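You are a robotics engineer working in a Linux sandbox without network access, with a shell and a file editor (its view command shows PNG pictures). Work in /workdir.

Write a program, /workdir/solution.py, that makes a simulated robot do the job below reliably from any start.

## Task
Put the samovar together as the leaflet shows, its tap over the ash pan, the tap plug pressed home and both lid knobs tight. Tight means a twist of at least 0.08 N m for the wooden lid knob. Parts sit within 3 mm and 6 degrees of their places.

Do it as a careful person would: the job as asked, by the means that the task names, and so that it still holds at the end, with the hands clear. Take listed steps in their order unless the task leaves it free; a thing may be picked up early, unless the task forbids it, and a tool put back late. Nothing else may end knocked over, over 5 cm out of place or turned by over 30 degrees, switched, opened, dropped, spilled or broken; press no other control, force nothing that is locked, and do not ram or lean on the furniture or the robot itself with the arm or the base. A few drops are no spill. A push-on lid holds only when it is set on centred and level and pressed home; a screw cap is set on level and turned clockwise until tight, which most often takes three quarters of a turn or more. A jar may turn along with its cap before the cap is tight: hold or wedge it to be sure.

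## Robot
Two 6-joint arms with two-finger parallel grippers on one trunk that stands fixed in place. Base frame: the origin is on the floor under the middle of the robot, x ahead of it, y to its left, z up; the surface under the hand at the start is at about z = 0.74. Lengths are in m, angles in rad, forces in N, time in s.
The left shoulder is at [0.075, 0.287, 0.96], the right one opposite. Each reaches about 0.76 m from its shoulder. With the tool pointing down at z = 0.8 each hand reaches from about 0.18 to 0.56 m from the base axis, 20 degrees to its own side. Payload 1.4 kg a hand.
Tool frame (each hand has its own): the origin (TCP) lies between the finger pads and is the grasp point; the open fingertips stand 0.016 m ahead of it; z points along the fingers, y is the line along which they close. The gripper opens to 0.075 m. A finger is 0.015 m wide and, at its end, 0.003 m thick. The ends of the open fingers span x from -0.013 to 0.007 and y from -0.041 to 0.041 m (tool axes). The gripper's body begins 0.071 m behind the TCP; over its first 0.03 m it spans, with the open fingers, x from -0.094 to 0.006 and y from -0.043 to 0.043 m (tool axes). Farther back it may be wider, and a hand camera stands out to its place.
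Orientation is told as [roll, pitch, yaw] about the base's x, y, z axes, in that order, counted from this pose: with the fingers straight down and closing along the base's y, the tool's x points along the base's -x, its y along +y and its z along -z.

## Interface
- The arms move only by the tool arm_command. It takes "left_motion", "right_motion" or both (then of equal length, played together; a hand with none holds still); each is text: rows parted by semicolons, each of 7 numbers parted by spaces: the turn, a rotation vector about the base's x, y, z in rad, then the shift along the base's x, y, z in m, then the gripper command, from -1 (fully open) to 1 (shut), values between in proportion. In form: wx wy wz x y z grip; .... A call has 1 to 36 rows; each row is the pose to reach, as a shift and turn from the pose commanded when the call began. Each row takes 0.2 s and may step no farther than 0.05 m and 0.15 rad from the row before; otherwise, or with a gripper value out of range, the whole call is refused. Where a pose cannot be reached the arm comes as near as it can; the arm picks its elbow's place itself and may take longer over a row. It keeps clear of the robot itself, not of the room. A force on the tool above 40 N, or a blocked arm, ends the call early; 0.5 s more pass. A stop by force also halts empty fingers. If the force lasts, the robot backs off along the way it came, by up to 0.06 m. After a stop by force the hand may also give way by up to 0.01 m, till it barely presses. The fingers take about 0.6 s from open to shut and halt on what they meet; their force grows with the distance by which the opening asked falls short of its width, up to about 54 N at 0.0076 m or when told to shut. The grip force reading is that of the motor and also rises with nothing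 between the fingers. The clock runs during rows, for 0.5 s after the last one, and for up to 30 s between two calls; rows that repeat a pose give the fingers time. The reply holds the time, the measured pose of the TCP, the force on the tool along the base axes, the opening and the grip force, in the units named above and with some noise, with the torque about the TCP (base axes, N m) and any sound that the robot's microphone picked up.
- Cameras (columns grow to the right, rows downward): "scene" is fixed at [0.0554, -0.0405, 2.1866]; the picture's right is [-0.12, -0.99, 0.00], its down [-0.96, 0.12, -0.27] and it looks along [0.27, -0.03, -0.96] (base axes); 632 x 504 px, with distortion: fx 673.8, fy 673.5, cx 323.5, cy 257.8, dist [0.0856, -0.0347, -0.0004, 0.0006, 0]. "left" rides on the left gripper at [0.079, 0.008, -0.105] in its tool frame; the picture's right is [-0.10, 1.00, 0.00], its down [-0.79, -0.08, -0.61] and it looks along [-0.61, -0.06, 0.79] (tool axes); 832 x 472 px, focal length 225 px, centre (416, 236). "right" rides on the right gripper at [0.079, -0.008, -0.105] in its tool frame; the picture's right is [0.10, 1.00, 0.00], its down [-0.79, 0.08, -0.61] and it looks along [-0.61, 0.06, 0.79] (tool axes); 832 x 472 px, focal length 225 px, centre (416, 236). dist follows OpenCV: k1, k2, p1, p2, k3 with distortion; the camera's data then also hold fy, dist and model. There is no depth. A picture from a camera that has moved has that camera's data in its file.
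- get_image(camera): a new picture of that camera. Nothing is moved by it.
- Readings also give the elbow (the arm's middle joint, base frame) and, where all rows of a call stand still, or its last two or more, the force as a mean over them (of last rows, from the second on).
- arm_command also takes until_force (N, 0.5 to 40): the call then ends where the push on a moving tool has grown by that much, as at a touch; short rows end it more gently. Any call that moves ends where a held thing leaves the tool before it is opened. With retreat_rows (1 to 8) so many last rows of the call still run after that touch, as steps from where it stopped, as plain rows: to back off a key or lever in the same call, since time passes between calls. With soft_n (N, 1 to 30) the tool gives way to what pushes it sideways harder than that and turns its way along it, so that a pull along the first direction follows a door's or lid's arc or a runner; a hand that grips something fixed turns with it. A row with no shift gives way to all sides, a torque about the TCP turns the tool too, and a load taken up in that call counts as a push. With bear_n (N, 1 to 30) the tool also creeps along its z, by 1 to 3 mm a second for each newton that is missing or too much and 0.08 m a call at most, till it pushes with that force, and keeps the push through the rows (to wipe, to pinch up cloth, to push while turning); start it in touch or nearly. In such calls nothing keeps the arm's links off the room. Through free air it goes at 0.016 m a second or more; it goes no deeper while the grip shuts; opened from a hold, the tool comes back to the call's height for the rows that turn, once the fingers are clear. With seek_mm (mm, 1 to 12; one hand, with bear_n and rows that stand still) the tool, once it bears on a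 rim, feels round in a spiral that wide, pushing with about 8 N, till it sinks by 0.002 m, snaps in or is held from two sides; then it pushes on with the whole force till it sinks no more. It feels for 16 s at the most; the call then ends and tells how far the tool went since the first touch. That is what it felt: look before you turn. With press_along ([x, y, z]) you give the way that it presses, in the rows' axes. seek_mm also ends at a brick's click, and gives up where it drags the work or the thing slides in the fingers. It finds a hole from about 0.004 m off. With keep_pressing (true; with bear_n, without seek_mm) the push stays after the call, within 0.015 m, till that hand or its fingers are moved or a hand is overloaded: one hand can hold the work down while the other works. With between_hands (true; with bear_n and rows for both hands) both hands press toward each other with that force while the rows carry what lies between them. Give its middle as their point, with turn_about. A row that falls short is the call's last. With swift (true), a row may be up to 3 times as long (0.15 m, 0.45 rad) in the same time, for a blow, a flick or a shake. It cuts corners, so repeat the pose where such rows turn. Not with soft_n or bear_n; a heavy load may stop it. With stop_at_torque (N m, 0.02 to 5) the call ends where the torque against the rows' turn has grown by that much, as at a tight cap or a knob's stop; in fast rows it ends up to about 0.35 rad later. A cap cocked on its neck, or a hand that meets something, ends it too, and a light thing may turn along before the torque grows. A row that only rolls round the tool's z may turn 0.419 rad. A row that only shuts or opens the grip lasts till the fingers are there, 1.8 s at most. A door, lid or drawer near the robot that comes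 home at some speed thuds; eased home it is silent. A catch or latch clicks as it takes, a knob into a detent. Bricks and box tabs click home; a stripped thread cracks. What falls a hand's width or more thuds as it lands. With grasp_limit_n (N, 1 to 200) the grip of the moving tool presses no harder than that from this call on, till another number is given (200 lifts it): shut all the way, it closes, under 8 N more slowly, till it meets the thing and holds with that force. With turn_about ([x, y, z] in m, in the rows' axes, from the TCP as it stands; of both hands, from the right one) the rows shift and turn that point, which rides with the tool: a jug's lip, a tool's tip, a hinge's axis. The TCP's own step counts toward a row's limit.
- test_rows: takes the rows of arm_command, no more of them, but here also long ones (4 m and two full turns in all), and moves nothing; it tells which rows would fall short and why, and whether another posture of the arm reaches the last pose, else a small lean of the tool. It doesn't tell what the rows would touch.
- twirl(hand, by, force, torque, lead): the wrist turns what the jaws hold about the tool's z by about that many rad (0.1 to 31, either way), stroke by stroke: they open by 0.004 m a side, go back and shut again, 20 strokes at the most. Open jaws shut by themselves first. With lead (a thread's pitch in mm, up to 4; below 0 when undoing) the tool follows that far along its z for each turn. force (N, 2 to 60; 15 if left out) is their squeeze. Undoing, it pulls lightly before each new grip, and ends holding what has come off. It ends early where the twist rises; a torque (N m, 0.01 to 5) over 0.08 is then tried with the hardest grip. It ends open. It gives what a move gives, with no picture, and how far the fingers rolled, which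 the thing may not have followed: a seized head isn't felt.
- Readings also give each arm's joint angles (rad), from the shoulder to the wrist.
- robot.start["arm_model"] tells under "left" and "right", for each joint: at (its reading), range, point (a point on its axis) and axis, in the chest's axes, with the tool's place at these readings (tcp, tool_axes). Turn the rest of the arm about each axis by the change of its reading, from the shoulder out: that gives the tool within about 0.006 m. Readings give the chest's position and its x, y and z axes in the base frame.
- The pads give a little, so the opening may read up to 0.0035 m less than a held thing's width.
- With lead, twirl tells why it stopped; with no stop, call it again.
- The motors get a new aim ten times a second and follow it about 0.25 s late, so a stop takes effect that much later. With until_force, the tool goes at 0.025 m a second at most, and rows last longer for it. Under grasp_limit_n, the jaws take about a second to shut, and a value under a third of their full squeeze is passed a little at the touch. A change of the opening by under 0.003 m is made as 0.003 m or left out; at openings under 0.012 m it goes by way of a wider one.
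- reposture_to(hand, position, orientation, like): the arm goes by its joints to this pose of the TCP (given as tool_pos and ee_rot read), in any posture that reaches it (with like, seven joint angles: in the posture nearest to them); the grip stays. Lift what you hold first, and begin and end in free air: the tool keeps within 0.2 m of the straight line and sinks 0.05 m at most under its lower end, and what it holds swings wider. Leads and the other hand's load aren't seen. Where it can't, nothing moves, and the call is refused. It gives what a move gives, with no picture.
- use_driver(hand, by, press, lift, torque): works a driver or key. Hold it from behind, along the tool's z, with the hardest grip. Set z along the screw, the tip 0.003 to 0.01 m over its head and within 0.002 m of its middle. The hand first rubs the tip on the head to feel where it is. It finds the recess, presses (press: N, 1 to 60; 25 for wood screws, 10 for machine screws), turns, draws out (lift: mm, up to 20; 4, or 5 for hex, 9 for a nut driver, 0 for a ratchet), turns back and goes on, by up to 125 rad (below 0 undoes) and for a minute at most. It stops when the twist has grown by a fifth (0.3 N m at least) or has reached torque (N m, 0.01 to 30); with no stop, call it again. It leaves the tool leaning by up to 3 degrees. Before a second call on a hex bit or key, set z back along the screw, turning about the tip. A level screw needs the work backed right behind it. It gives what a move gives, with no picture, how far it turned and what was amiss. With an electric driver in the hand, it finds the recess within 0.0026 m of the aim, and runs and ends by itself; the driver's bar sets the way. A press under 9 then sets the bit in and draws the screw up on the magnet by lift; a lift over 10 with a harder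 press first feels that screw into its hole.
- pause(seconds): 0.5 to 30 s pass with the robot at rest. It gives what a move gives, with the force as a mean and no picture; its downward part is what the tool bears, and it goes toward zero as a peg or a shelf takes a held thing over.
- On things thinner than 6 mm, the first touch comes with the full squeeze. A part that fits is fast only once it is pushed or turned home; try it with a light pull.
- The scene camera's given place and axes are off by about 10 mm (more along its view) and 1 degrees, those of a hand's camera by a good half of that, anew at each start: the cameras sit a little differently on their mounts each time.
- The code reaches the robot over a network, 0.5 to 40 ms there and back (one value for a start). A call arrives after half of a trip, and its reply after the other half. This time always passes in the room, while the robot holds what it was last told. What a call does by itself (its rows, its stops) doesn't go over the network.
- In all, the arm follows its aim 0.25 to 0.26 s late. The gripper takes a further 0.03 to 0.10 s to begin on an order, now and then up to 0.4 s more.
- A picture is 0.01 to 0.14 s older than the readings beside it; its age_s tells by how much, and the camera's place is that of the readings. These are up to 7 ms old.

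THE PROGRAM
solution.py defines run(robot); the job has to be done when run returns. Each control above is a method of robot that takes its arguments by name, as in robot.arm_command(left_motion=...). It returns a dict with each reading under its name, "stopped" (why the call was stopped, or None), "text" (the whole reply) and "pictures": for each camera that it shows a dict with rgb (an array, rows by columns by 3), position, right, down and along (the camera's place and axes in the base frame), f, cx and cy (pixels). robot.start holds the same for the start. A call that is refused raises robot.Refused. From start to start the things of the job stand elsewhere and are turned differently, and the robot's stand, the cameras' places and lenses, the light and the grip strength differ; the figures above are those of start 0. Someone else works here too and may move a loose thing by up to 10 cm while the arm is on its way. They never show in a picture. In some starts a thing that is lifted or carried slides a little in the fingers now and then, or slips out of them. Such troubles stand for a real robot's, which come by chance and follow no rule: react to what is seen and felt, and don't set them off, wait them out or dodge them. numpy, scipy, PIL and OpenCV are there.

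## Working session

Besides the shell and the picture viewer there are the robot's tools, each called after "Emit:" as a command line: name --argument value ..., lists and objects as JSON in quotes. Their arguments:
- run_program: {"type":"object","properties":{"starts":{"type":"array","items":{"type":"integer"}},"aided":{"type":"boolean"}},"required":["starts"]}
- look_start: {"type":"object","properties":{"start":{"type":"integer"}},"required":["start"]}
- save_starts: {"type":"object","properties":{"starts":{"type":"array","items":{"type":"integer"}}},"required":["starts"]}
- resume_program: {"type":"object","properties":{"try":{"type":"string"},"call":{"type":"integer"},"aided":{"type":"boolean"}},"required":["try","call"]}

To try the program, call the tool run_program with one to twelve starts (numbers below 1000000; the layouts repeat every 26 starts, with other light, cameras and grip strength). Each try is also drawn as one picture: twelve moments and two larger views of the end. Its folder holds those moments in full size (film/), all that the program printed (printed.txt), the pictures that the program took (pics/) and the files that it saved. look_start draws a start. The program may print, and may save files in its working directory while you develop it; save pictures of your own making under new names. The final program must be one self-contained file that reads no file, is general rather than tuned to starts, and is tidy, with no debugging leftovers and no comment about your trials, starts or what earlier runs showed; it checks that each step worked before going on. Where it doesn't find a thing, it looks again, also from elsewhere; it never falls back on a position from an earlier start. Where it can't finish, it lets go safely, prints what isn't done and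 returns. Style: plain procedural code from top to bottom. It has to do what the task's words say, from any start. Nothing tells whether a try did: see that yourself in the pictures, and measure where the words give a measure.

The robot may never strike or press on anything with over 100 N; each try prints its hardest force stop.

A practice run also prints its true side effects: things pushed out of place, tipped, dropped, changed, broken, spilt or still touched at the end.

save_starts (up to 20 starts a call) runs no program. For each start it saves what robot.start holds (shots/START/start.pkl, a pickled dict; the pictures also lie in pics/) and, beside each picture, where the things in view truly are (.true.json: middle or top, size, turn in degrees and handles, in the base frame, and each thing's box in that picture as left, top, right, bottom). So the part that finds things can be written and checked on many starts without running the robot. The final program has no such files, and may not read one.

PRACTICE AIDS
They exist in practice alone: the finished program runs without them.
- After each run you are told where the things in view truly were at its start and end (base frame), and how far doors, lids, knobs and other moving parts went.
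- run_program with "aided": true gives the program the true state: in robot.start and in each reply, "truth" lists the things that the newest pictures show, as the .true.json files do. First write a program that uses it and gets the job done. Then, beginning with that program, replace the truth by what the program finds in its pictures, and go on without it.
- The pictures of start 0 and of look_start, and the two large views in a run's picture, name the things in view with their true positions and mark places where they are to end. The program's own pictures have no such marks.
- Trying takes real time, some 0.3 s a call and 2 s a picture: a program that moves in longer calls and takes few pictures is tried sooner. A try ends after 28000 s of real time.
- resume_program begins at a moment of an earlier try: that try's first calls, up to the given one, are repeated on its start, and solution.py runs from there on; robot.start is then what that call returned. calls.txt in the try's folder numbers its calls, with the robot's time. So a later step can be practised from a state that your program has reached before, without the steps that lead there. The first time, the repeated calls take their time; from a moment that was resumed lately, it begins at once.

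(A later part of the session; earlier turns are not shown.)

```bash
cd /workdir; ls; ls dev dev/src; wc -l dev/src/*.py; cat dev/env.sh; cat dev/build.py; ls -d */ | head -50; nproc; free -g
```

```text
dev
pics
runs
shots
solution.py
start0
dev:
OB.pkl
ba0.py
ba1.py
ba2.py
bal.py
build.py
common.py
dry.py
e1.py
ed.py
env.sh
ex1.py
ex2.py
ex3.py
ex4.py
exbase.py
g0.py
geo.py
h1.py
hand.pkl
harness.py
j1.py
j2.py
j3.py
j4.py
k1.py
k2.py
kin0.py
lagfit.py
lib0.py
mid.sh
mock.py
mock.sh
mv.py
n.sh
off1.py
old
par.json
res.sh
rp.py
sc.py
shapes.py
sim0.py
slot.py
slot2.py
src
t1.py
t2.py
t3.py
t4.py
t5.py
v1.py
v2.py

dev/src:
a_base.py
b_shapes.py
c_filter.py
d_vision.py
e_find.py
f_motion.py
g_survey.py
h_plan.py
i_handle.py
z_run.py
  150 dev/src/a_base.py
  140 dev/src/b_shapes.py
  129 dev/src/c_filter.py
  266 dev/src/d_vision.py
  140 dev/src/e_find.py
  275 dev/src/f_motion.py
  122 dev/src/g_survey.py
  234 dev/src/h_plan.py
  478 dev/src/i_handle.py
   99 dev/src/z_run.py
 2033 total
export OMP_NUM_THREADS=1 OPENBLAS_NUM_THREADS=1 PYTHONPATH=$PYTHONPATH:/workdir/dev
import sys,glob,shutil,time,os
src=''.join(open(f).read() for f in sorted(glob.glob('/workdir/dev/src/[a-z]_*.py')))
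if 'final' in sys.argv: src=''.join(l for l in src.splitlines(True) if '# DEV' not in l)
else:
    src+=open('/workdir/dev/harness.py').read()
    for f in sys.argv[1:]: src+=open(f).read()
    os.makedirs('/workdir/dev/old',exist_ok=True);keep='/workdir/dev/old/%d.py'%time.time();open(keep,'w').write(src)
    src+=f"spied_run = run\ndef run(robot):\n    open('source.txt', 'w').write({keep!r}); spied_run(robot)\n"
compile(src,'solution.py','exec');open('/workdir/solution.py','w').write(src);print(len(src.splitlines()),'lines')
dev/
pics/
runs/
shots/
start0/
2
               total        used        free      shared  buff/cache   available
Mem:               3           0           3           0           0           3
Swap:              0           0           0
```

```bash
cd /workdir/dev/src; cat a_base.py b_shapes.py
```

```text
"""Puts the samovar together, guided by the two hand cameras.

Outline models of the parts are fitted to the pictures. A Kalman filter turns these
fits into the places of the parts and the errors of the arms' readings. Moves are
planned in joint space and lead each joint by its friction.
"""
import re
from itertools import product
from types import SimpleNamespace

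import cv2
import numpy as np
from numpy.linalg import inv, norm
from scipy.spatial import ConvexHull
from scipy.spatial.transform import Rotation

TABLE = 0.74
SIDE = {"left": 1, "right": -1}
OTHER = {"left": "right", "right": "left"}
S = SimpleNamespace()  # all that is known of the robot and the parts; filled by begin()


class Trouble(Exception):
    """A step did not work out."""


# ---------------------------------------------------------------- poses

def unit(v):
    return v / np.maximum(norm(v, axis=-1, keepdims=True), 1e-12)


def wrap(angle, period=2 * np.pi):
    return (angle + period / 2) % period - period / 2


def rot(v):
    v = np.array(v, float)
    return Rotation.from_rotvec(v.reshape(-1, 3)).as_matrix().reshape(*v.shape, 3)


def rvec(R):
    return Rotation.from_matrix(R[..., :3, :3]).as_rotvec()


def pose(R, p=(0, 0, 0)):
    T = np.zeros(np.broadcast_shapes(np.shape(R)[:-2], np.shape(p)[:-1]) + (4, 4))
    T[..., :3, :3], T[..., :3, 3], T[..., 3, 3] = R, p, 1
    return T


def shift(x=0.0, y=0.0, z=0.0):
    return pose(np.eye(3), np.stack(np.broadcast_arrays(x, y, z), -1))


def spin(angle, axis=(0, 0, 1)):
    return pose(rot(np.multiply.outer(angle, axis)))


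def twist(x):
    return pose(rot(x[3:]), x[:3])


def yaw_of(T):
    return np.arctan2(T[..., 1, 0] - T[..., 0, 1], T[..., 0, 0] + T[..., 1, 1])


def tilt_of(T):
    return np.arccos(np.clip(T[..., 2, 2], -1, 1))


def upright(T):
    return shift(*T[:3, 3]) @ spin(yaw_of(T))


def apply(T, points):
    return points @ np.swapaxes(T[..., :3, :3], -1, -2) + T[..., None, :3, 3]


def adjoint(T):
    """Takes a small shift and turn from the axes of T to those that T is given in."""
    R = T[:3, :3]
    return np.block([[R, np.cross(T[:3, 3], R.T).T], [np.zeros((3, 3)), R]])


# ---------------------------------------------------------------- the arms' build

PIVOTS = np.array([[.06, 0, .96], [.08, 0, .96], [.08, 0, 1.224], [.325, 0, 1.284], [.399, 0, 1.284], [.399, 0, 1.284]])
AXES = np.array([[0, 0, 1.], [0, 1, 0], [0, 1, 0], [0, 1, 0], [0, 0, -1], [1, 0, 0]])
FLANGE = pose([[0, 0, 1], [0, 1, 0], [-1, 0, 0]], [.5653, 0, 1.24])
LOWEST = np.array([-2.58, -1.536, -1.25, -1.536, -1.536, -2.059])
HIGHEST = np.array([2.58, 2.059, 1.483, 1.536, 1.536, 2.059])
DOWN = np.diag([-1., 1, -1, 1])
PADS = shift(0.001, 0, 0.010)


def links(hand, q):
    """How each of the six links is displaced from the posture in which all angles are zero."""
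    R = rot(q[..., None] * AXES)
    turns = pose(R, PIVOTS - (R @ PIVOTS[:, :, None])[..., 0])
    chain = [shift(y=0.3 * SIDE[hand])]
    for j in range(6):
        chain.append(chain[-1] @ turns[..., j, :, :])
    return chain[1:]


def forward(hand, q):
    return links(hand, q)[5] @ FLANGE


def jacobian(hand, q, point):
    """Shift of a point that rides with the tool, and turn of the tool, for a turn of each joint."""
    chain = np.array(links(hand, q))
    axes = (chain[:, :3, :3] @ AXES[:, :, None])[..., 0]
    return np.c_[np.cross(axes, point - apply(chain, PIVOTS[:, None])[:, 0]), axes].T


def inverse(hand, T):
    """Joint angles for tool poses; the elbow comes out past its range where a pose is too far."""
    w = T[..., :3, 3] - .1663 * T[..., :3, 2] - .044 * T[..., :3, 0] - [.06, .3 * SIDE[hand], .96]
    q1 = np.arctan2(w[..., 1], w[..., 0])
    T = spin(-q1) @ T
    pitch, q5 = np.arctan2(-T[..., 2, 2], T[..., 0, 2]), -np.arcsin(np.clip(T[..., 1, 2], -1, 1))
    out, up = np.hypot(w[..., 0], w[..., 1]) - .02 - .074 * np.cos(pitch), w[..., 2] + .074 * np.sin(pitch)
    a, b, d = .264, np.hypot(.245, .06), np.hypot(out, up)
    q2 = np.arctan2(out, up) - np.arccos(np.clip((a * a + d * d - b * b) / (2 * a * d), -1, 1))
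    q3 = np.arcsin(np.clip((a * a + b * b - d * d) / (2 * a * b), -1, 1)) + np.arctan2(.06, .245)
    T = spin(q5) @ spin(-pitch, (0, 1, 0)) @ T
    return np.stack([q1, q2, q3, pitch - q2 - q3, q5, np.arctan2(T[..., 2, 1], T[..., 1, 1])], -1)


def leeway(q):
    return np.minimum(q - LOWEST, HIGHEST - q).min(-1)


def finger_section(side, opening, z):
    """The corners of a finger's cross section, z mm ahead of the TCP."""
    levels = [-70, -52, -13.4, 1.1, 15.5]
    back, thick = np.interp(z, levels, [-94, -52, -26, -17, -5]), np.interp(z, levels, [24.3, 23.3, 6.7, 4.2, 2.2])
    return np.array([(x, side * (500 * opening + y), z) for x in (7, back / 2, back) for y in (0, thick)]) / 1000


def hand_pieces(opening):
    """Convex pieces of the gripper in the tool's axes."""
    spans = [(15.5, 1.1), (1.1, -13.4), (-13.4, -52), (-52, -70)]
    fingers = [np.vstack([finger_section(side, opening, z) for z in span]) for side in (-1, 1) for span in spans]
    body = [product((-94, 8), (-43, 43), (-64, -87)), product((-74, -14), (-30, 30), (-87, -200))]
    return fingers + [np.array(list(corners)) / 1000 for corners in body]


# ---------------------------------------------------------------- the parts' shapes (mm)

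# Mean and spread of each tone in lightness, redness and yellowness.
PALETTE = {
    "table": (5.04, -.30, .05, .22, .05, .04), "mirror": (4.65, -.24, .05, .30, .09, .05),
    "steel": (5.25, -.07, .00, .35, .06, .06), "grey": (4.75, -.06, .04, .40, .10, .08),
    "iron": (4.40, .00, .05, .25, .08, .06), "black": (4.00, -.04, .01, .30, .14, .11),
    "brass": (4.65, .19, .60, .28, .13, .15), "bronze": (4.15, .28, .55, .30, .20, .16),
    "blue": (4.80, -.52, -.32, .28, .13, .10), "navy": (4.25, -.52, -.33, .30, .15, .12),
    "brown": (4.50, .21, .19, .28, .12, .07), "wood": (4.90, .23, .33, .25, .09, .08)}
TONE = {name: i for i, name in enumerate(PALETTE)}
TINT, TINT_SPREAD = np.hsplit(np.float32(list(PALETTE.values())), 2)


def stations(length):
    count = int(np.clip(length / 0.0013, 1, 28 + length / 0.005))
    return (np.arange(count) + 0.5) / count


def lathe(outline, at=(0, 0, 0), axis=(0, 0, 1)):
    """A turned shape from words: tones and radius,height pairs, with ~ at a soft corner.

    A row of its edges holds a point, the edge's run there, both faces' normals and whether it is sharp.
    """
    corners, sharp, tones = [], [], []
    for word in outline.split():
        if word in TONE:
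            tone = TONE[word]
        else:
            corners.append([float(v) / 1000 for v in word.rstrip("~").split(",")])
            sharp.append(not word.endswith("~"))
            tones.append(tone)
    at, up = np.array(at) / 1000, unit(np.array(axis, float))
    spoke = unit(np.cross([0.31, 0.95, 0.02], up))
    runs = np.diff(corners, axis=0)
    faces = unit(runs[:, ::-1] * [1, -1])
    edges, cones = [], []
    for i, (r, z) in enumerate(corners):
        if r > 0:
            out = rot(np.outer(2 * np.pi * stations(2 * np.pi * r), up)) @ spoke
            a, b = faces[max(i - 1, 0)], faces[min(i, len(faces) - 1)]
            edges.append(np.c_[at + r * out + z * up, np.cross(up, out) * 2 * np.pi * r / len(out),
                               a[0] * out + a[1] * up, b[0] * out + b[1] * up, np.full(len(out), sharp[i])])
    out, before, after = (rot(np.outer((np.arange(60) + d) * np.pi / 30, up)) @ spoke for d in (0, -0.5, 0.5))
    for (r, z), (dr, dz), n, tone in zip(corners, runs, faces, tones[1:]):
        cones.append([*(at + z * up), *(up if dz >= 0 else -up), max(abs(dz), 2e-5), r, dr, tone])
        along = stations(np.hypot(dr, dz)) if abs(dz) > max(0.0005, 0.2 * abs(dr)) else []
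        edges += [np.c_[at + (r + s * dr) * out + (z + s * dz) * up, (dr * out + dz * up) / len(along),
                        n[0] * before + n[1] * up, n[0] * after + n[1] * up, np.zeros(60)] for s in along]
    return SimpleNamespace(edges=np.vstack(edges), cones=np.array(cones), solids=[])


def rod(tone, a, b, r):
    return lathe(f"{tone} {r},0~ {r},{norm(np.subtract(b, a))}~", a, np.subtract(b, a))


def solid(top, side, corners):
    """A convex shape, with one tone on top and one on its sides."""
    hull = ConvexHull(np.array(list(corners)) / 1000)
    seams = {tuple(sorted(np.delete(hull.simplices[i], k))): [i, j]
             for i, row in enumerate(hull.neighbors) for k, j in enumerate(row)}
    edges = []
    for ends, faces in seams.items():
        (a, b), (n, m) = hull.points[list(ends)], hull.equations[faces, :3]
        along = stations(norm(b - a)) if n @ m < 0.999 else []
        edges += [[*(a + s * (b - a)), *((b - a) / len(along)), *n, *m, n @ m < 0.5] for s in along]
    planes = np.unique(hull.equations.round(7), axis=0)
    tones = np.where(planes[:, 2] > 0.5, TONE[top], TONE[side])
    return SimpleNamespace(edges=np.array(edges), cones=np.zeros((0, 10)), solids=[np.c_[planes, tones]])


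def box(top, side, xs, ys, zs):
    return solid(top, side, product(xs, ys, zs))


def shape(pieces, bulk, blob, period=0.0):
    """Joins pieces. bulk: rounded boxes (radius, top, x, y, half x, half y) for keeping clear.

    blob: tone, radius and height of the patch that it makes from afar. period: the turn after which
    it looks the same, or 0 if it is round. The front, with slot, handle and tap, is at -y.
    """
    edges = np.vstack([p.edges for p in pieces])
    _, sparse = np.unique((edges[:, :3] / 0.02).round(), axis=0, return_index=True)
    height = edges[:, 2].max()
    return SimpleNamespace(
        edges=edges, cones=np.vstack([p.cones for p in pieces]), solids=[s for p in pieces for s in p.solids],
        points=edges[sparse, :3], middle=np.array([[0, 0, height / 2]]), height=height,
        radius=norm(edges[:, :3] - [0, 0, height / 2], axis=1).max(),
        bulk=np.array([(*b, 0, 0, 0, 0)[:6] for b in bulk]) / 1000, blob=blob, period=period)


SHAPES = {
    "lid": shape(
        [lathe("brass 62,0~ 62,7~ 69.1,8 69.1,9.9~ 26.9,10.5 26.9,22 22.9,22 bronze 22.9,8"),
         *[lathe("steel 2.3,10 2.3,16.2~ 0,16.2", (x, 0, 0)) for x in (-56, 56)]],
        [(69, 11), (27, 22), (3, 17, -56), (3, 17, 56)], ("brass", 69, 10), np.pi),
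    "firebox": shape(
        [box("iron", "iron", (-60, 60), (-60, 60), (10.5, 44)), box("black", "black", (-33, 33), (-60.1, -55), (15, 38.5)),
         lathe("iron 34.2,44 34.2,56 steel 30.3,56 iron 30.3,44.1 20.6,44.1 black 0,44.1")],
        [(6, 44, 0, 0, 55, 55), (34, 51)], ("iron", 66, 38), 2 * np.pi),
    "teapot": shape(
        [lathe("navy 24,0 24,8~ blue 31.3,13~ 40.5,20~ 44.3,27~ 44.7,35~ 44.1,43~ 42.3,50~ 37.6,57~ 26.8,65.6 26.8,77 "
               "23.6,77 navy 23.6,65 black 40,40~ 0,8"),
         rod("black", (-38, 0, 58), (-63.5, 0, 60.6), 4), rod("black", (-71.5, 0, 53.6), (-72, 0, 36), 4),
         rod("black", (-44, 0, 28), (-61.5, 0, 29), 4), rod("blue", (44, 0, 31.7), (55, 0, 38.3), 6.8),
         rod("blue", (60, 0, 42), (63, 0, 57), 5.1), rod("blue", (68, 0, 63.3), (76, 0, 68), 4)],
        [(45, 56), (35, 63), (27, 77), (6, 65, -55, 0, 16), (6, 72, 62, 0, 11)], ("blue", 45, 40), 2 * np.pi),
    "boiler": shape(
        [lathe("bronze 40,0 40,22.4 brass 68,51.3 68,134.7 64.5,134.7 bronze 64.5,54~ 38,28~ 22,28~"),
         lathe("grey 22,28~ 22,172 steel 17.4,172 black 17.4,60~ 0,60"),
         lathe("bronze 0,44.8 10.8,44.8 10.8,67.4 brass 5.9,67.4 bronze 5.9,50~ 0,50", (0, -93.8, 0)),
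         rod("brass", (0, -68, 58.5), (0, -82.8, 58.5), 5), rod("brass", (0, -104.8, 58.5), (0, -117, 52.3), 4),
         rod("brass", (0, -116, 52), (0, -117.3, 42), 4),
         *[rod("brown", (x, -15, 112.3), (x, 15, 112.3), 6.2) for x in (-94.8, 94.8)],
         *[rod("brass", (s * 64, y, 108.2), (s * 91.8, y, 112.3), 2.7) for s in (-1, 1) for y in (-24.8, 24.8)]],
        [(69, 135), (22, 172), (9, 119, 0, 0, 92, 19), (11, 68, 0, -97, 0, 16)], ("brass", 70, 90), 2 * np.pi),
    "pan": shape(
        [box("steel", "grey", (-30, 30), (-36, 60), (1, 2)), box("steel", "grey", (-30.7, 30.7), (58.4, 60.8), (1, 19.6)),
         *[box("steel", "grey", (s * 28.3, s * 30.7), (-37, 60.8), (1, 19.6)) for s in (-1, 1)],
         box("steel", "grey", (-30.7, 30.7), (-36.5, -34.1), (1, 19.6)),
         box("steel", "grey", (-35.6, 35.6), (-40.1, -37.2), (0, 24)),
         box("brown", "brown", (-8.5, 8.5), (-60.2, -40.1), (7.5, 19.2))],
        [(5, 20, 0, 11, 26, 45), (3, 24, 0, -38.5, 33), (5, 19, 0, -50, 4, 6)], ("steel", 44, 12), 2 * np.pi),
    "grate": shape([lathe("black 28,0 28,5 iron 5.8,5 black 5.8,21 iron 0,21")], [(28, 5), (6, 21)], ("iron", 28, 5)),
    "cap": shape([lathe("navy 17,0 17,6~ blue 26.6,6.5 26.6,9.7~ 6.7,16 black 6.7,27.8 iron 5.5,29~ 0,29")],
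                 [(27, 13), (7, 29)], ("blue", 27, 12)),
    "block": shape([lathe("wood 22,0 22,16 6.2,16 black 6.2,4~")], [(22, 16)], ("wood", 22, 14)),
    "crown": shape([lathe("mirror 25.4,0 25.4,22~ 30,24.4 30,38 steel 26.8,38 grey 26.8,28~ steel 18.7,28 mirror 18.7,25~")],
                   [(30, 38)], ("steel", 30, 34)),
    "strainer": shape([lathe("mirror 21.5,0 21.5,30~ 27.6,32.4 27.6,33 steel 19.5,33 grey 19.5,2~ 0,2")],
                      [(28, 33)], ("steel", 28, 33)),
    "plug": shape(
        [lathe("brass 0,0 5.3,0 5.3,23.7 0,23.7"),
         solid("brass", "brass", [(s * x, y, z) for s in (-1, 1) for y in (-2.75, 2.75)
                                  for x, z in ((5.9, 26), (13, 36.3), (13, 39.3), (1.8, 50))])],
        [(6, 24), (3, 50, 0, 0, 10)], ("brass", 11, 32), np.pi),
    "knob 1": shape([lathe("brown 0,0 8.5,0 11.9,13.3~ 11.9,19 9.2,22~ 0,22")], [(12, 22)], ("brown", 13, 15))}
SHAPES["knob 2"] = SHAPES["knob 1"]
```

```bash
cd /workdir/dev/src; cat c_filter.py d_vision.py
```

```text
# ---------------------------------------------------------------- the estimate of arms and parts

# How far each arm may be from its readings: its base, joint zeros, play and sag, its camera's
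# mount, and a drift that changes with the posture.
ARM_DOUBT = {"base": [.008, .008, .006, .012, .012, .015], "zero": [.01, .02, .015, .055, .035, .035],
             "play": [.0013] * 6, "sag": [0, .001, .001, .008, .008, 0],
             "drift": [.001, .001, .001, .0035, .0035, .0035], "mount": [.0004] * 3 + [.003] * 3}
KEYS = [*product(SIDE, ARM_DOUBT), *SHAPES]
SLOT = {key: slice(6 * i, 6 * i + 6) for i, key in enumerate(KEYS)}
PLAY = np.array([.003, .001, .0004, .0017, .0035, .004])
LINK_MASSES = [(1, 1.3, [.08, 0, 1.09]), (2, .9, [.2, 0, 1.28]), (3, .45, [.39, 0, 1.33]), (5, 1.1, [.47, 0, 1.284])]


def own_weight(hand, q):
    """The torques with which the joints hold up the arm."""
    chain = links(hand, q)
    return sum(9.81 * mass * jacobian(hand, q, apply(chain[k], np.array([at]))[0])[2] * (np.arange(6) <= k)
               for k, mass, at in LINK_MASSES)


def joint_error(arm):
    zero, play, sag = (S.x[SLOT[arm.hand, kind]] for kind in ("zero", "play", "sag"))
    return zero + (play - PLAY) * arm.strain + sag * arm.torque


def tool_at(arm, q):
    """Where the tool truly is when the joints read q."""
    return twist(S.x[SLOT[arm.hand, "base"]]) @ forward(arm.hand, q + joint_error(arm)) @ twist(S.x[SLOT[arm.hand, "drift"]])


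def joints_for(hand, T):
    """What the joints read when the tool truly is at T."""
    bare = inv(twist(S.x[SLOT[hand, "base"]])) @ T @ inv(twist(S.x[SLOT[hand, "drift"]]))
    return inverse(hand, bare) - joint_error(S.arm[hand])


def tool_frame(arm):
    """The tool's pose, and how it shifts and turns with the filter's state."""
    T, J = tool_at(arm, arm.q), np.zeros((6, len(S.x)))
    screws = jacobian(arm.hand, arm.q + joint_error(arm), np.zeros(3))
    for kind, block in zip(ARM_DOUBT, [np.eye(6), screws, screws * arm.strain, screws * arm.torque, adjoint(T)]):
        J[:, SLOT[arm.hand, kind]] = block
    return T, J


def camera_frame(arm):
    T, J = tool_frame(arm)
    T = T @ S.mount[arm.hand] @ twist(S.x[SLOT[arm.hand, "mount"]])
    J[:, SLOT[arm.hand, "mount"]] = adjoint(T)
    return T, J


def frame(name):
    """The same for the table, a hand or a part. Each part rides on one of these, its parent."""
    if name == "table":
        return np.eye(4), np.zeros((6, len(S.x)))
    if name in SIDE:
        return tool_frame(S.arm[name])
    T, J = frame(S.parent[name])
    T = T @ S.offset[name]
    J[:, SLOT[name]] = adjoint(T)
    return T, J


def where(name):
    if name in SIDE:
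        return tool_at(S.arm[name], S.arm[name].q)
    return np.eye(4) if name == "table" else where(S.parent[name]) @ S.offset[name]


def rides_on(name, carrier):
    return name == carrier or name in S.parent and rides_on(S.parent[name], carrier)


def doubt(key, spread):
    S.P[SLOT[key], SLOT[key]] += np.diag(np.square(spread))


def declare(name, parent, offset, spread):
    """Starts afresh with a part."""
    S.parent[name], S.offset[name] = parent, offset
    S.P[SLOT[name]] = S.P[:, SLOT[name]] = 0
    doubt(name, spread)


def hand_over(name, parent):
    """From now on the part rides on another parent."""
    (T, J), (parent_T, parent_J) = frame(name), frame(parent)
    F = np.eye(len(S.x))
    F[SLOT[name]] = adjoint(inv(T)) @ (J - parent_J)
    S.P = F @ S.P @ F.T
    S.parent[name], S.offset[name] = parent, inv(parent_T) @ T


def let_drift(hand, change):
    keep, slot = np.exp(-change), SLOT[hand, "drift"]
    S.x[slot] *= keep
    S.P[slot] *= keep
    S.P[:, slot] *= keep
    doubt((hand, "drift"), np.multiply(ARM_DOUBT["drift"], np.sqrt(1 - keep ** 2)))


def expect(view, name):
    """A part's pose in a camera's axes, the covariance of that in its own axes, and its link to the state."""
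    (T, J), (C, camera_J) = frame(name), camera_frame(view.arm)
    link = adjoint(inv(T)) @ (J - camera_J)
    return inv(C) @ T, link @ S.P @ link.T + 1e-10 * np.eye(6), link


def absorb(link, spread, fitted):
    """Updates the filter with a fit, which moved a part from where it was expected."""
    gain = S.P @ link.T @ inv(spread)
    S.x += gain @ fitted.move
    S.P -= gain @ (spread - fitted.spread) @ gain.T
    S.P = (S.P + S.P.T) / 2
    for name in S.parent:
        S.offset[name] = S.offset[name] @ twist(S.x[SLOT[name]])
    for name in SHAPES:
        S.x[SLOT[name]] = 0



def constrain(name, other, H, miss, noise):
    """Updates the filter with the knowledge that H times a part's move against another thing equals miss."""
    link = adjoint(inv(where(name))) @ (frame(name)[1] - frame(other)[1])
    spread = link @ S.P @ link.T + 1e-10 * np.eye(6)
    gain = spread @ H.T @ inv(H @ spread @ H.T + np.diag(noise) ** 2)
    absorb(link, spread, SimpleNamespace(move=gain @ miss, spread=spread - gain @ H @ spread))

# ---------------------------------------------------------------- fitting outlines to pictures

FOCAL, CENTRE = 224.9, np.array([415.5, 235.5])
OPPONENT = np.float32([[.333, .333, .333], [1.5, -1.5, 0], [.4, .4, -.8]]).T
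FINGER_OUTLINES = {
    -1: [(-44, -23.5, -62.5), (7, -24, -62.3), (7.2, -23.8, -54.6), (7.3, -6.5, -13.5), (6.9, -1.9, 13.6), (5.4, 0, 15),
         (-4.8, 0, 15.1), (-17.6, 0, 1.1), (-49.3, 0, -45.9)],
    1: [(-39.5, 0, -36.5), (-17.6, 0, 1.1), (-4.7, 0, 15.3), (5.7, 0, 14.7), (6.7, 2.1, 13.9), (7.1, 6.8, -13.4),
        (7.1, 21.3, -47.9), (6.1, 23.1, -51.8), (4.6, 24.3, -69.3), (-32, 24.5, -69.1)]}


def project(p):
    return p[..., :2] / np.maximum(p[..., 2:], 1e-3) * FOCAL + CENTRE


def rays(uv):
    return np.concatenate([(uv - CENTRE) / FOCAL, np.ones_like(uv[..., :1])], -1)


def sample(image, uv):
    if uv.size == 0:
        return np.zeros(uv.shape[:-1] + image.shape[2:], image.dtype)
    values = cv2.remap(image, np.float32(uv).reshape(len(uv), -1, 2), None, cv2.INTER_LINEAR, borderMode=cv2.BORDER_REPLICATE)
    return values.reshape(uv.shape[:-1] + image.shape[2:])


def in_sight(view, uv):
    return sample(view.clear, uv) == 255


def cast(bodies, points):
    """For rays from the camera through the points: the share of the way at which a body is met, and its tone."""
    shares, tones = [np.full(len(points), 1e9)], [np.zeros(len(points))]
    for form, T in bodies:
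        eye, ways = inv(T)[:3, 3], points @ T[:3, :3]
        for planes in form.solids:
            slope = ways @ planes[:, :3].T + 1e-12
            t = -(planes[:, :3] @ eye + planes[:, 3]) / slope
            enter, leave = np.where(slope < 0, t, 0), np.where(slope > 0, t, np.inf).min(1)
            shares.append(np.where(enter.max(1) < leave, enter.max(1), np.inf))
            tones.append(planes[enter.argmax(1), 4])
        if len(form.cones):
            e, up = eye - form.cones[:, :3], form.cones[:, 3:6]
            height, r, flare, tone = form.cones[:, 6:].T
            k, ez, dz = flare / height, (e * up).sum(1), ways @ up.T
            a = (ways * ways).sum(1)[:, None] - (1 + k * k) * dz * dz
            b = ways @ e.T - (ez + k * (r + k * ez)) * dz
            square = b * b - a * ((e * e).sum(1) - ez * ez - (r + k * ez) ** 2)
            t = (np.multiply.outer([-1, 1], np.sqrt(np.abs(square))) - b) / a
            z = ez + t * dz
            t = np.where((square > 0) & (t > 0) & (z >= 0) & (z <= height), t, np.inf).min(0)
            shares.append(t.min(1))
            tones.append(tone[t.argmin(1)])
    return np.min(shares, 0), np.array(tones, int)[np.argmin(shares, 0), np.arange(len(points))]


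def neighbours(view, name, T):
    """The known parts that may show before or behind a part at T, all in the camera's axes."""
    from_world = inv(camera_frame(view.arm)[0])
    middle = apply(T, SHAPES[name].middle)[0]
    bodies = []
    for other in S.parent:
        form, U = SHAPES[other], from_world @ where(other)
        at = apply(U, form.middle)[0]
        if other != name and norm(unit(at) - unit(middle)) < form.radius / norm(at) + SHAPES[name].radius / norm(middle):
            bodies.append((form, U))
    return bodies


def edge_pixels(edges, T):
    """Pixel, normal and length in the picture of each piece of edge."""
    uv = project(apply(T, edges[:, :3]))
    run = project(apply(T, edges[:, :3] + edges[:, 3:6])) - uv
    return uv, unit(run[:, ::-1] * [1, -1]), norm(run, axis=1)


def outline(view, form, T, others):
    """The edges of a shape at T that should show, the colour step across each, and its weight."""
    edges, bodies = form.edges, [(form, T), *others]
    sight = edges[:, :3] - inv(T)[:3, 3]
    a, b = (np.einsum("ij,ij->i", sight, edges[:, k:k + 3]) < 0 for k in (6, 9))
    edges = edges[np.where(edges[:, 12] > 0, a | b, a != b)]
    points = apply(T, edges[:, :3] + 0.0004 * unit(edges[:, 6:9] + edges[:, 9:12]))
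    shown = in_sight(view, project(points))
    edges = edges[shown][cast(bodies, points[shown])[0] > 1]
    uv, normal, length = edge_pixels(edges, T)
    step = np.subtract(*np.split(TINT[cast(bodies, rays(np.r_[uv + .8 * normal, uv - .8 * normal]))[1]], 2))
    return edges, step, np.minimum(length, 2.5) * np.where(step.any(1), 1, 0.4)


def pixel_motion(points, T):
    """How points of a body move in the picture for a small shift and turn in its own axes."""
    p = apply(T, points)
    slope = FOCAL / p[:, 2, None, None] * (T[:2, :3] - (p[:, :2] / p[:, 2:])[:, :, None] * T[2, :3])
    return np.concatenate([slope, np.cross(points[:, None], slope)], 2)


def edge_strength(difference, level, step):
    """Size of colour differences, and how far each is an edge with the step that is expected."""
    slope = difference / (level + 30) @ OPPONENT
    size = np.sqrt(np.einsum("...i,...i", slope, slope)) + 1e-6
    agrees = 1 / (1 + np.exp(-8 * (slope @ np.float32(step[:, :, None]))[..., 0] / size))
    return size, agrees * np.maximum(size - 0.02, 0) / (size + 0.08)


def edge_offsets(view, uv, normal, step, reach):
    """How far along its normal each edge is seen, and how surely."""
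    s = np.arange(-np.ceil(2.5 * reach + 2.5), np.ceil(2.5 * reach + 3.5))
    at = uv[:, None] + s[:, None] * normal[:, None]
    colours = sample(view.fine, at)
    size, strength = edge_strength(colours[:, 2:] - colours[:, :-2], sample(view.soft, at[:, 1:-1]), step)
    a, b, c = size[:, :-2], size[:, 1:-1], size[:, 2:]
    offset = s[2:-2] + np.clip(0.5 * (c - a) / np.maximum(2 * b - a - c, 1e-9), -.5, .5)
    weight = ((b > a) & (b >= c)) * strength[:, 1:-1] ** 2 * np.exp(-.5 * (offset / reach) ** 2)
    total = weight.sum(1)
    return (weight * offset).sum(1) / (total + 1e-12), total / (total + .15)


def best_move(view, edges, step, weight, T, moves, penalty):
    """Of many moves of an outline, the one that lays it best on the picture's edges."""
    some = np.searchsorted(np.cumsum(weight), (np.arange(90) + .5) / 90 * weight.sum())
    uv, normal, _ = edge_pixels(edges[some], T)
    at = uv[:, None] + np.swapaxes(pixel_motion(edges[some, :3], T) @ moves.T, 1, 2)
    ahead, behind = (sample(view.fine, at + d * normal[:, None]) for d in (1.6, -1.6))
    return moves[np.argmax(edge_strength((ahead - behind) / 2, (ahead + behind) / 2, step[some])[1].mean(0) - penalty)]


def fit(view, edges_at, T, spread):
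    """Moves an outline, expected at T with this covariance, onto the picture. None if too little of it shows."""
    edges, step, weight = edges_at(T)
    if weight.sum() < 20:
        return None
    centre = np.average(edges[:, :3], 0, weight)
    motion = pixel_motion(centre[None], T)[0]
    variances, axes = np.linalg.eigh(motion @ spread @ motion.T)
    move = np.zeros(6)
    if variances[1] > 1:
        counts = np.minimum(np.ceil(2 * np.sqrt(variances)), 18).astype(int)
        grid = np.array(list(product(*[np.linspace(-3.3, 3.3, 2 * n + 1) for n in counts])))
        grid = grid[norm(grid, axis=1) < 3.5]
        moves = grid / np.sqrt(variances) @ axes.T @ motion @ spread
        move = best_move(view, edges, step, weight, T, moves, 0.004 * (grid ** 2).sum(1))
    lever = adjoint(shift(*centre))
    floor = lever @ np.diag([0.0002 + 0.001 * norm(T[:3, 3])] * 3 + [0.004] * 3) ** 2 @ lever.T
    uv = project(apply(T, edges[:, :3]))
    depth_error = (centre - inv(T)[:3, 3]) * 0.25 / norm(uv.std(0))
    floor[:3, :3] += np.outer(depth_error, depth_error)
    for reaches in (2.2, 1.8, 1.4), (1.2, 1.0, 0.9, 0.9):
        edges, step, weight = edges_at(T @ twist(move))
        for reach in reaches:
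            uv, normal, _ = edge_pixels(edges, T @ twist(move))
            offset, sure = edge_offsets(view, uv, normal, step, reach)
            J = np.einsum("ij,ijk->ik", normal, pixel_motion(edges[:, :3], T @ twist(move)))
            weighted = J.T * sure * weight / 2.5
            soften = inv(np.eye(6) + weighted @ J @ floor)
            after = inv(soften @ weighted @ J + inv(spread))
            move = after @ soften @ weighted @ (offset + J @ move)
    return SimpleNamespace(move=move, spread=after, T=T @ twist(move), size=weight.sum(),
                           score=sure @ weight / (weight.sum() + 5), surprise=np.sqrt(move @ inv(spread) @ move))


def fit_part(view, name, T, spread):
    others = neighbours(view, name, T)
    return fit(view, lambda U: outline(view, SHAPES[name], U, others), T, spread)


def likeness(view, uv, tones):
    """How well the colours at these pixels go with these tones, from 0 to 1."""
    miss = (np.log(sample(view.fine, uv) * view.gain + 30) @ OPPONENT - TINT[tones]) / TINT_SPREAD[tones]
    return 1 / (1 + (np.einsum("...i,...i", miss, miss) / 7) ** 3)


def colour_match(view, name, T):
    """How well the colours go with a part at T, and the share of it that shows."""
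    form = SHAPES[name]
    corners = project(apply(T, form.points))
    uv = corners.min(0) + np.ptp(corners, axis=0) * np.mgrid[-.1:1.1:24j, -.1:1.1:24j].reshape(2, -1).T
    depth, tones = cast([(form, T)], rays(uv))
    shown = (depth < cast(neighbours(view, name, T), rays(uv))[0]) & in_sight(view, uv)
    reflects = (tones == TONE["mirror"]) & (S.parent.get(name, "table") != "table")
    return np.maximum(likeness(view, uv, tones), reflects) @ shown / max(shown.sum(), 1), shown.sum() / max((depth < 9).sum(), 1)


def clear_of_hands(hand, opening, others=()):
    """The pixels of a hand's camera that neither its own gripper nor other convex pieces cover."""
    clear = np.full((472, 832), 255, np.uint8)
    for piece in [*(apply(inv(S.mount[hand]), p) for p in hand_pieces(opening)), *others]:
        if (piece[:, 2] > 0.01).any():
            corners = project(np.c_[piece[:, :2], np.maximum(piece[:, 2], 0.01)])
            cv2.fillConvexPoly(clear, cv2.convexHull(np.int32(corners.round())), 0)
    return cv2.erode(clear, np.ones((7, 7)), borderValue=0)


def make_view(hand, rgb):
    """A picture together with the arm's readings and with the gains that make the table its usual green."""
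    fine = cv2.GaussianBlur(np.float32(rgb), (0, 0), 0.7)
    view = SimpleNamespace(arm=S.arm[hand], fine=fine, soft=cv2.GaussianBlur(fine, (0, 0), 3))
    if hand not in S.mount:
        S.mount[hand] = find_mount(view)
    from_world = inv(camera_frame(view.arm)[0])
    other = [apply(from_world @ where(OTHER[hand]), p) for p in hand_pieces(S.arm[OTHER[hand]].opening)]
    if inv(from_world)[0, 3] < 0.16:
        shelf = apply(from_world, np.mgrid[-.1:.14:13j, -.5:.5:51j, .7:.888:2j].reshape(3, -1).T)
        other.append(shelf[shelf[:, 2] > 0.01])
    view.clear = clear_of_hands(hand, view.arm.opening, other)
    uv = project(apply(from_world, np.mgrid[.28:.62:30j, -.45:.5:80j, TABLE:TABLE:1j].reshape(3, -1).T))
    colours = sample(fine, uv[in_sight(view, uv)])
    if hand in S.gain:
        colours = colours[np.abs(np.log(colours * S.gain[hand] + 30) @ OPPONENT - TINT[0])[:, 1:].max(1) < 0.12]
    if len(colours) > 50:
        S.gain[hand] = np.float32([115, 145, 120]) / np.median(colours, 0)
    view.gain = S.gain.get(hand, 1)
    return view


def find_mount(view):
    """The camera's pose on its hand, from the outline of the fingers."""
    side = SIDE[view.arm.hand]
    lines = [(np.array(line) / 1000 + [0, s * view.arm.opening / 2, 0])[::side] * [1, side, 1]
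             for s, line in FINGER_OUTLINES.items()]
    edges = np.array([[*(a + s * (b - a)), *unit(b - a) / 1000]
                      for line in lines for a, b in zip(line, line[1:]) for s in stations(norm(b - a))])
    step, weight = np.tile([1, 0, 0], (len(edges), 1)), np.full(len(edges), 2)
    T = inv(shift(.079, .0075 * side, -.1045) @ spin(np.pi / 2 + .0975 * side) @ spin(-.659, (1, 0, 0)))
    moves = np.pad(np.mgrid[-8:9, -6:7, -8:9].reshape(3, -1).T, ((0, 0), (0, 3)))
    for pitch in 0.002, 0.0007:
        T = T @ twist(best_move(view, edges, step, weight, T, moves * pitch, 0))
    for _ in range(3):
        T = fit(view, lambda _: (edges, step, weight), T, np.diag([.002] * 3 + [.008] * 3) ** 2).T
    return inv(T)


def track(view, names):
    """Fits known parts in a picture, the surest first, and updates the filter. Tells of each in sight if it is there."""
    eye = camera_frame(view.arm)[0][:3, 3]
    seen = {}
    for name in sorted(names, key=lambda n: norm(where(n)[:3, 3] - eye) / min(SHAPES[n].radius, 0.05)):
        T, spread, link = expect(view, name)
        least_share, least_score = (0.03, 0.28 if name == "plug" else 0.36) if name in [S.focus, *S.done] else (0.25, 0.46)
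        if S.parent[name] in SIDE:
            least_score = 0.2
        share = colour_match(view, name, T)[1] if norm(T[:3, 3]) < 0.7 else 0
        fitted = share >= least_share and fit_part(view, name, T, spread)
        if not fitted:
            continue
        if S.parent[name] == "table" and share > (0.3 if name == S.focus else 0.5) and (fitted.surprise > 3 or fitted.score < 0.48):
            nudge = standing(0.005, 0.06 if SHAPES[name].period else 0)
            wider = spread + np.diag(nudge) ** 2
            second = fit_part(view, name, T, wider)
            if (second and second.score > max(0.48, fitted.score + (0.08 if fitted.surprise < 3 else -0.01))
                    and colour_match(view, name, second.T)[0] > 0.7):
                doubt(name, nudge)
                fitted, spread = second, wider
                note("nudged", name, second.move * 1000)  # DEV
        colour, share = colour_match(view, name, fitted.T)
        unsure = share < 0.5 and name not in [S.focus, *S.done]
        seen[name] = bool(fitted.score > least_score and colour > least_score + 0.05 and fitted.surprise < (2.5 if unsure else 4.5))
        note("track", name, seen[name], fitted.score, colour, share, fitted.size, fitted.surprise, fitted.move * 1000)  # DEV
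        if seen[name]:
            absorb(link, spread, fitted)
            S.missed[name] = 0
        elif share > 0.4 and fitted.size > 60 and fitted.score * colour < 0.2:
            S.missed[name] += 1
    return seen
```

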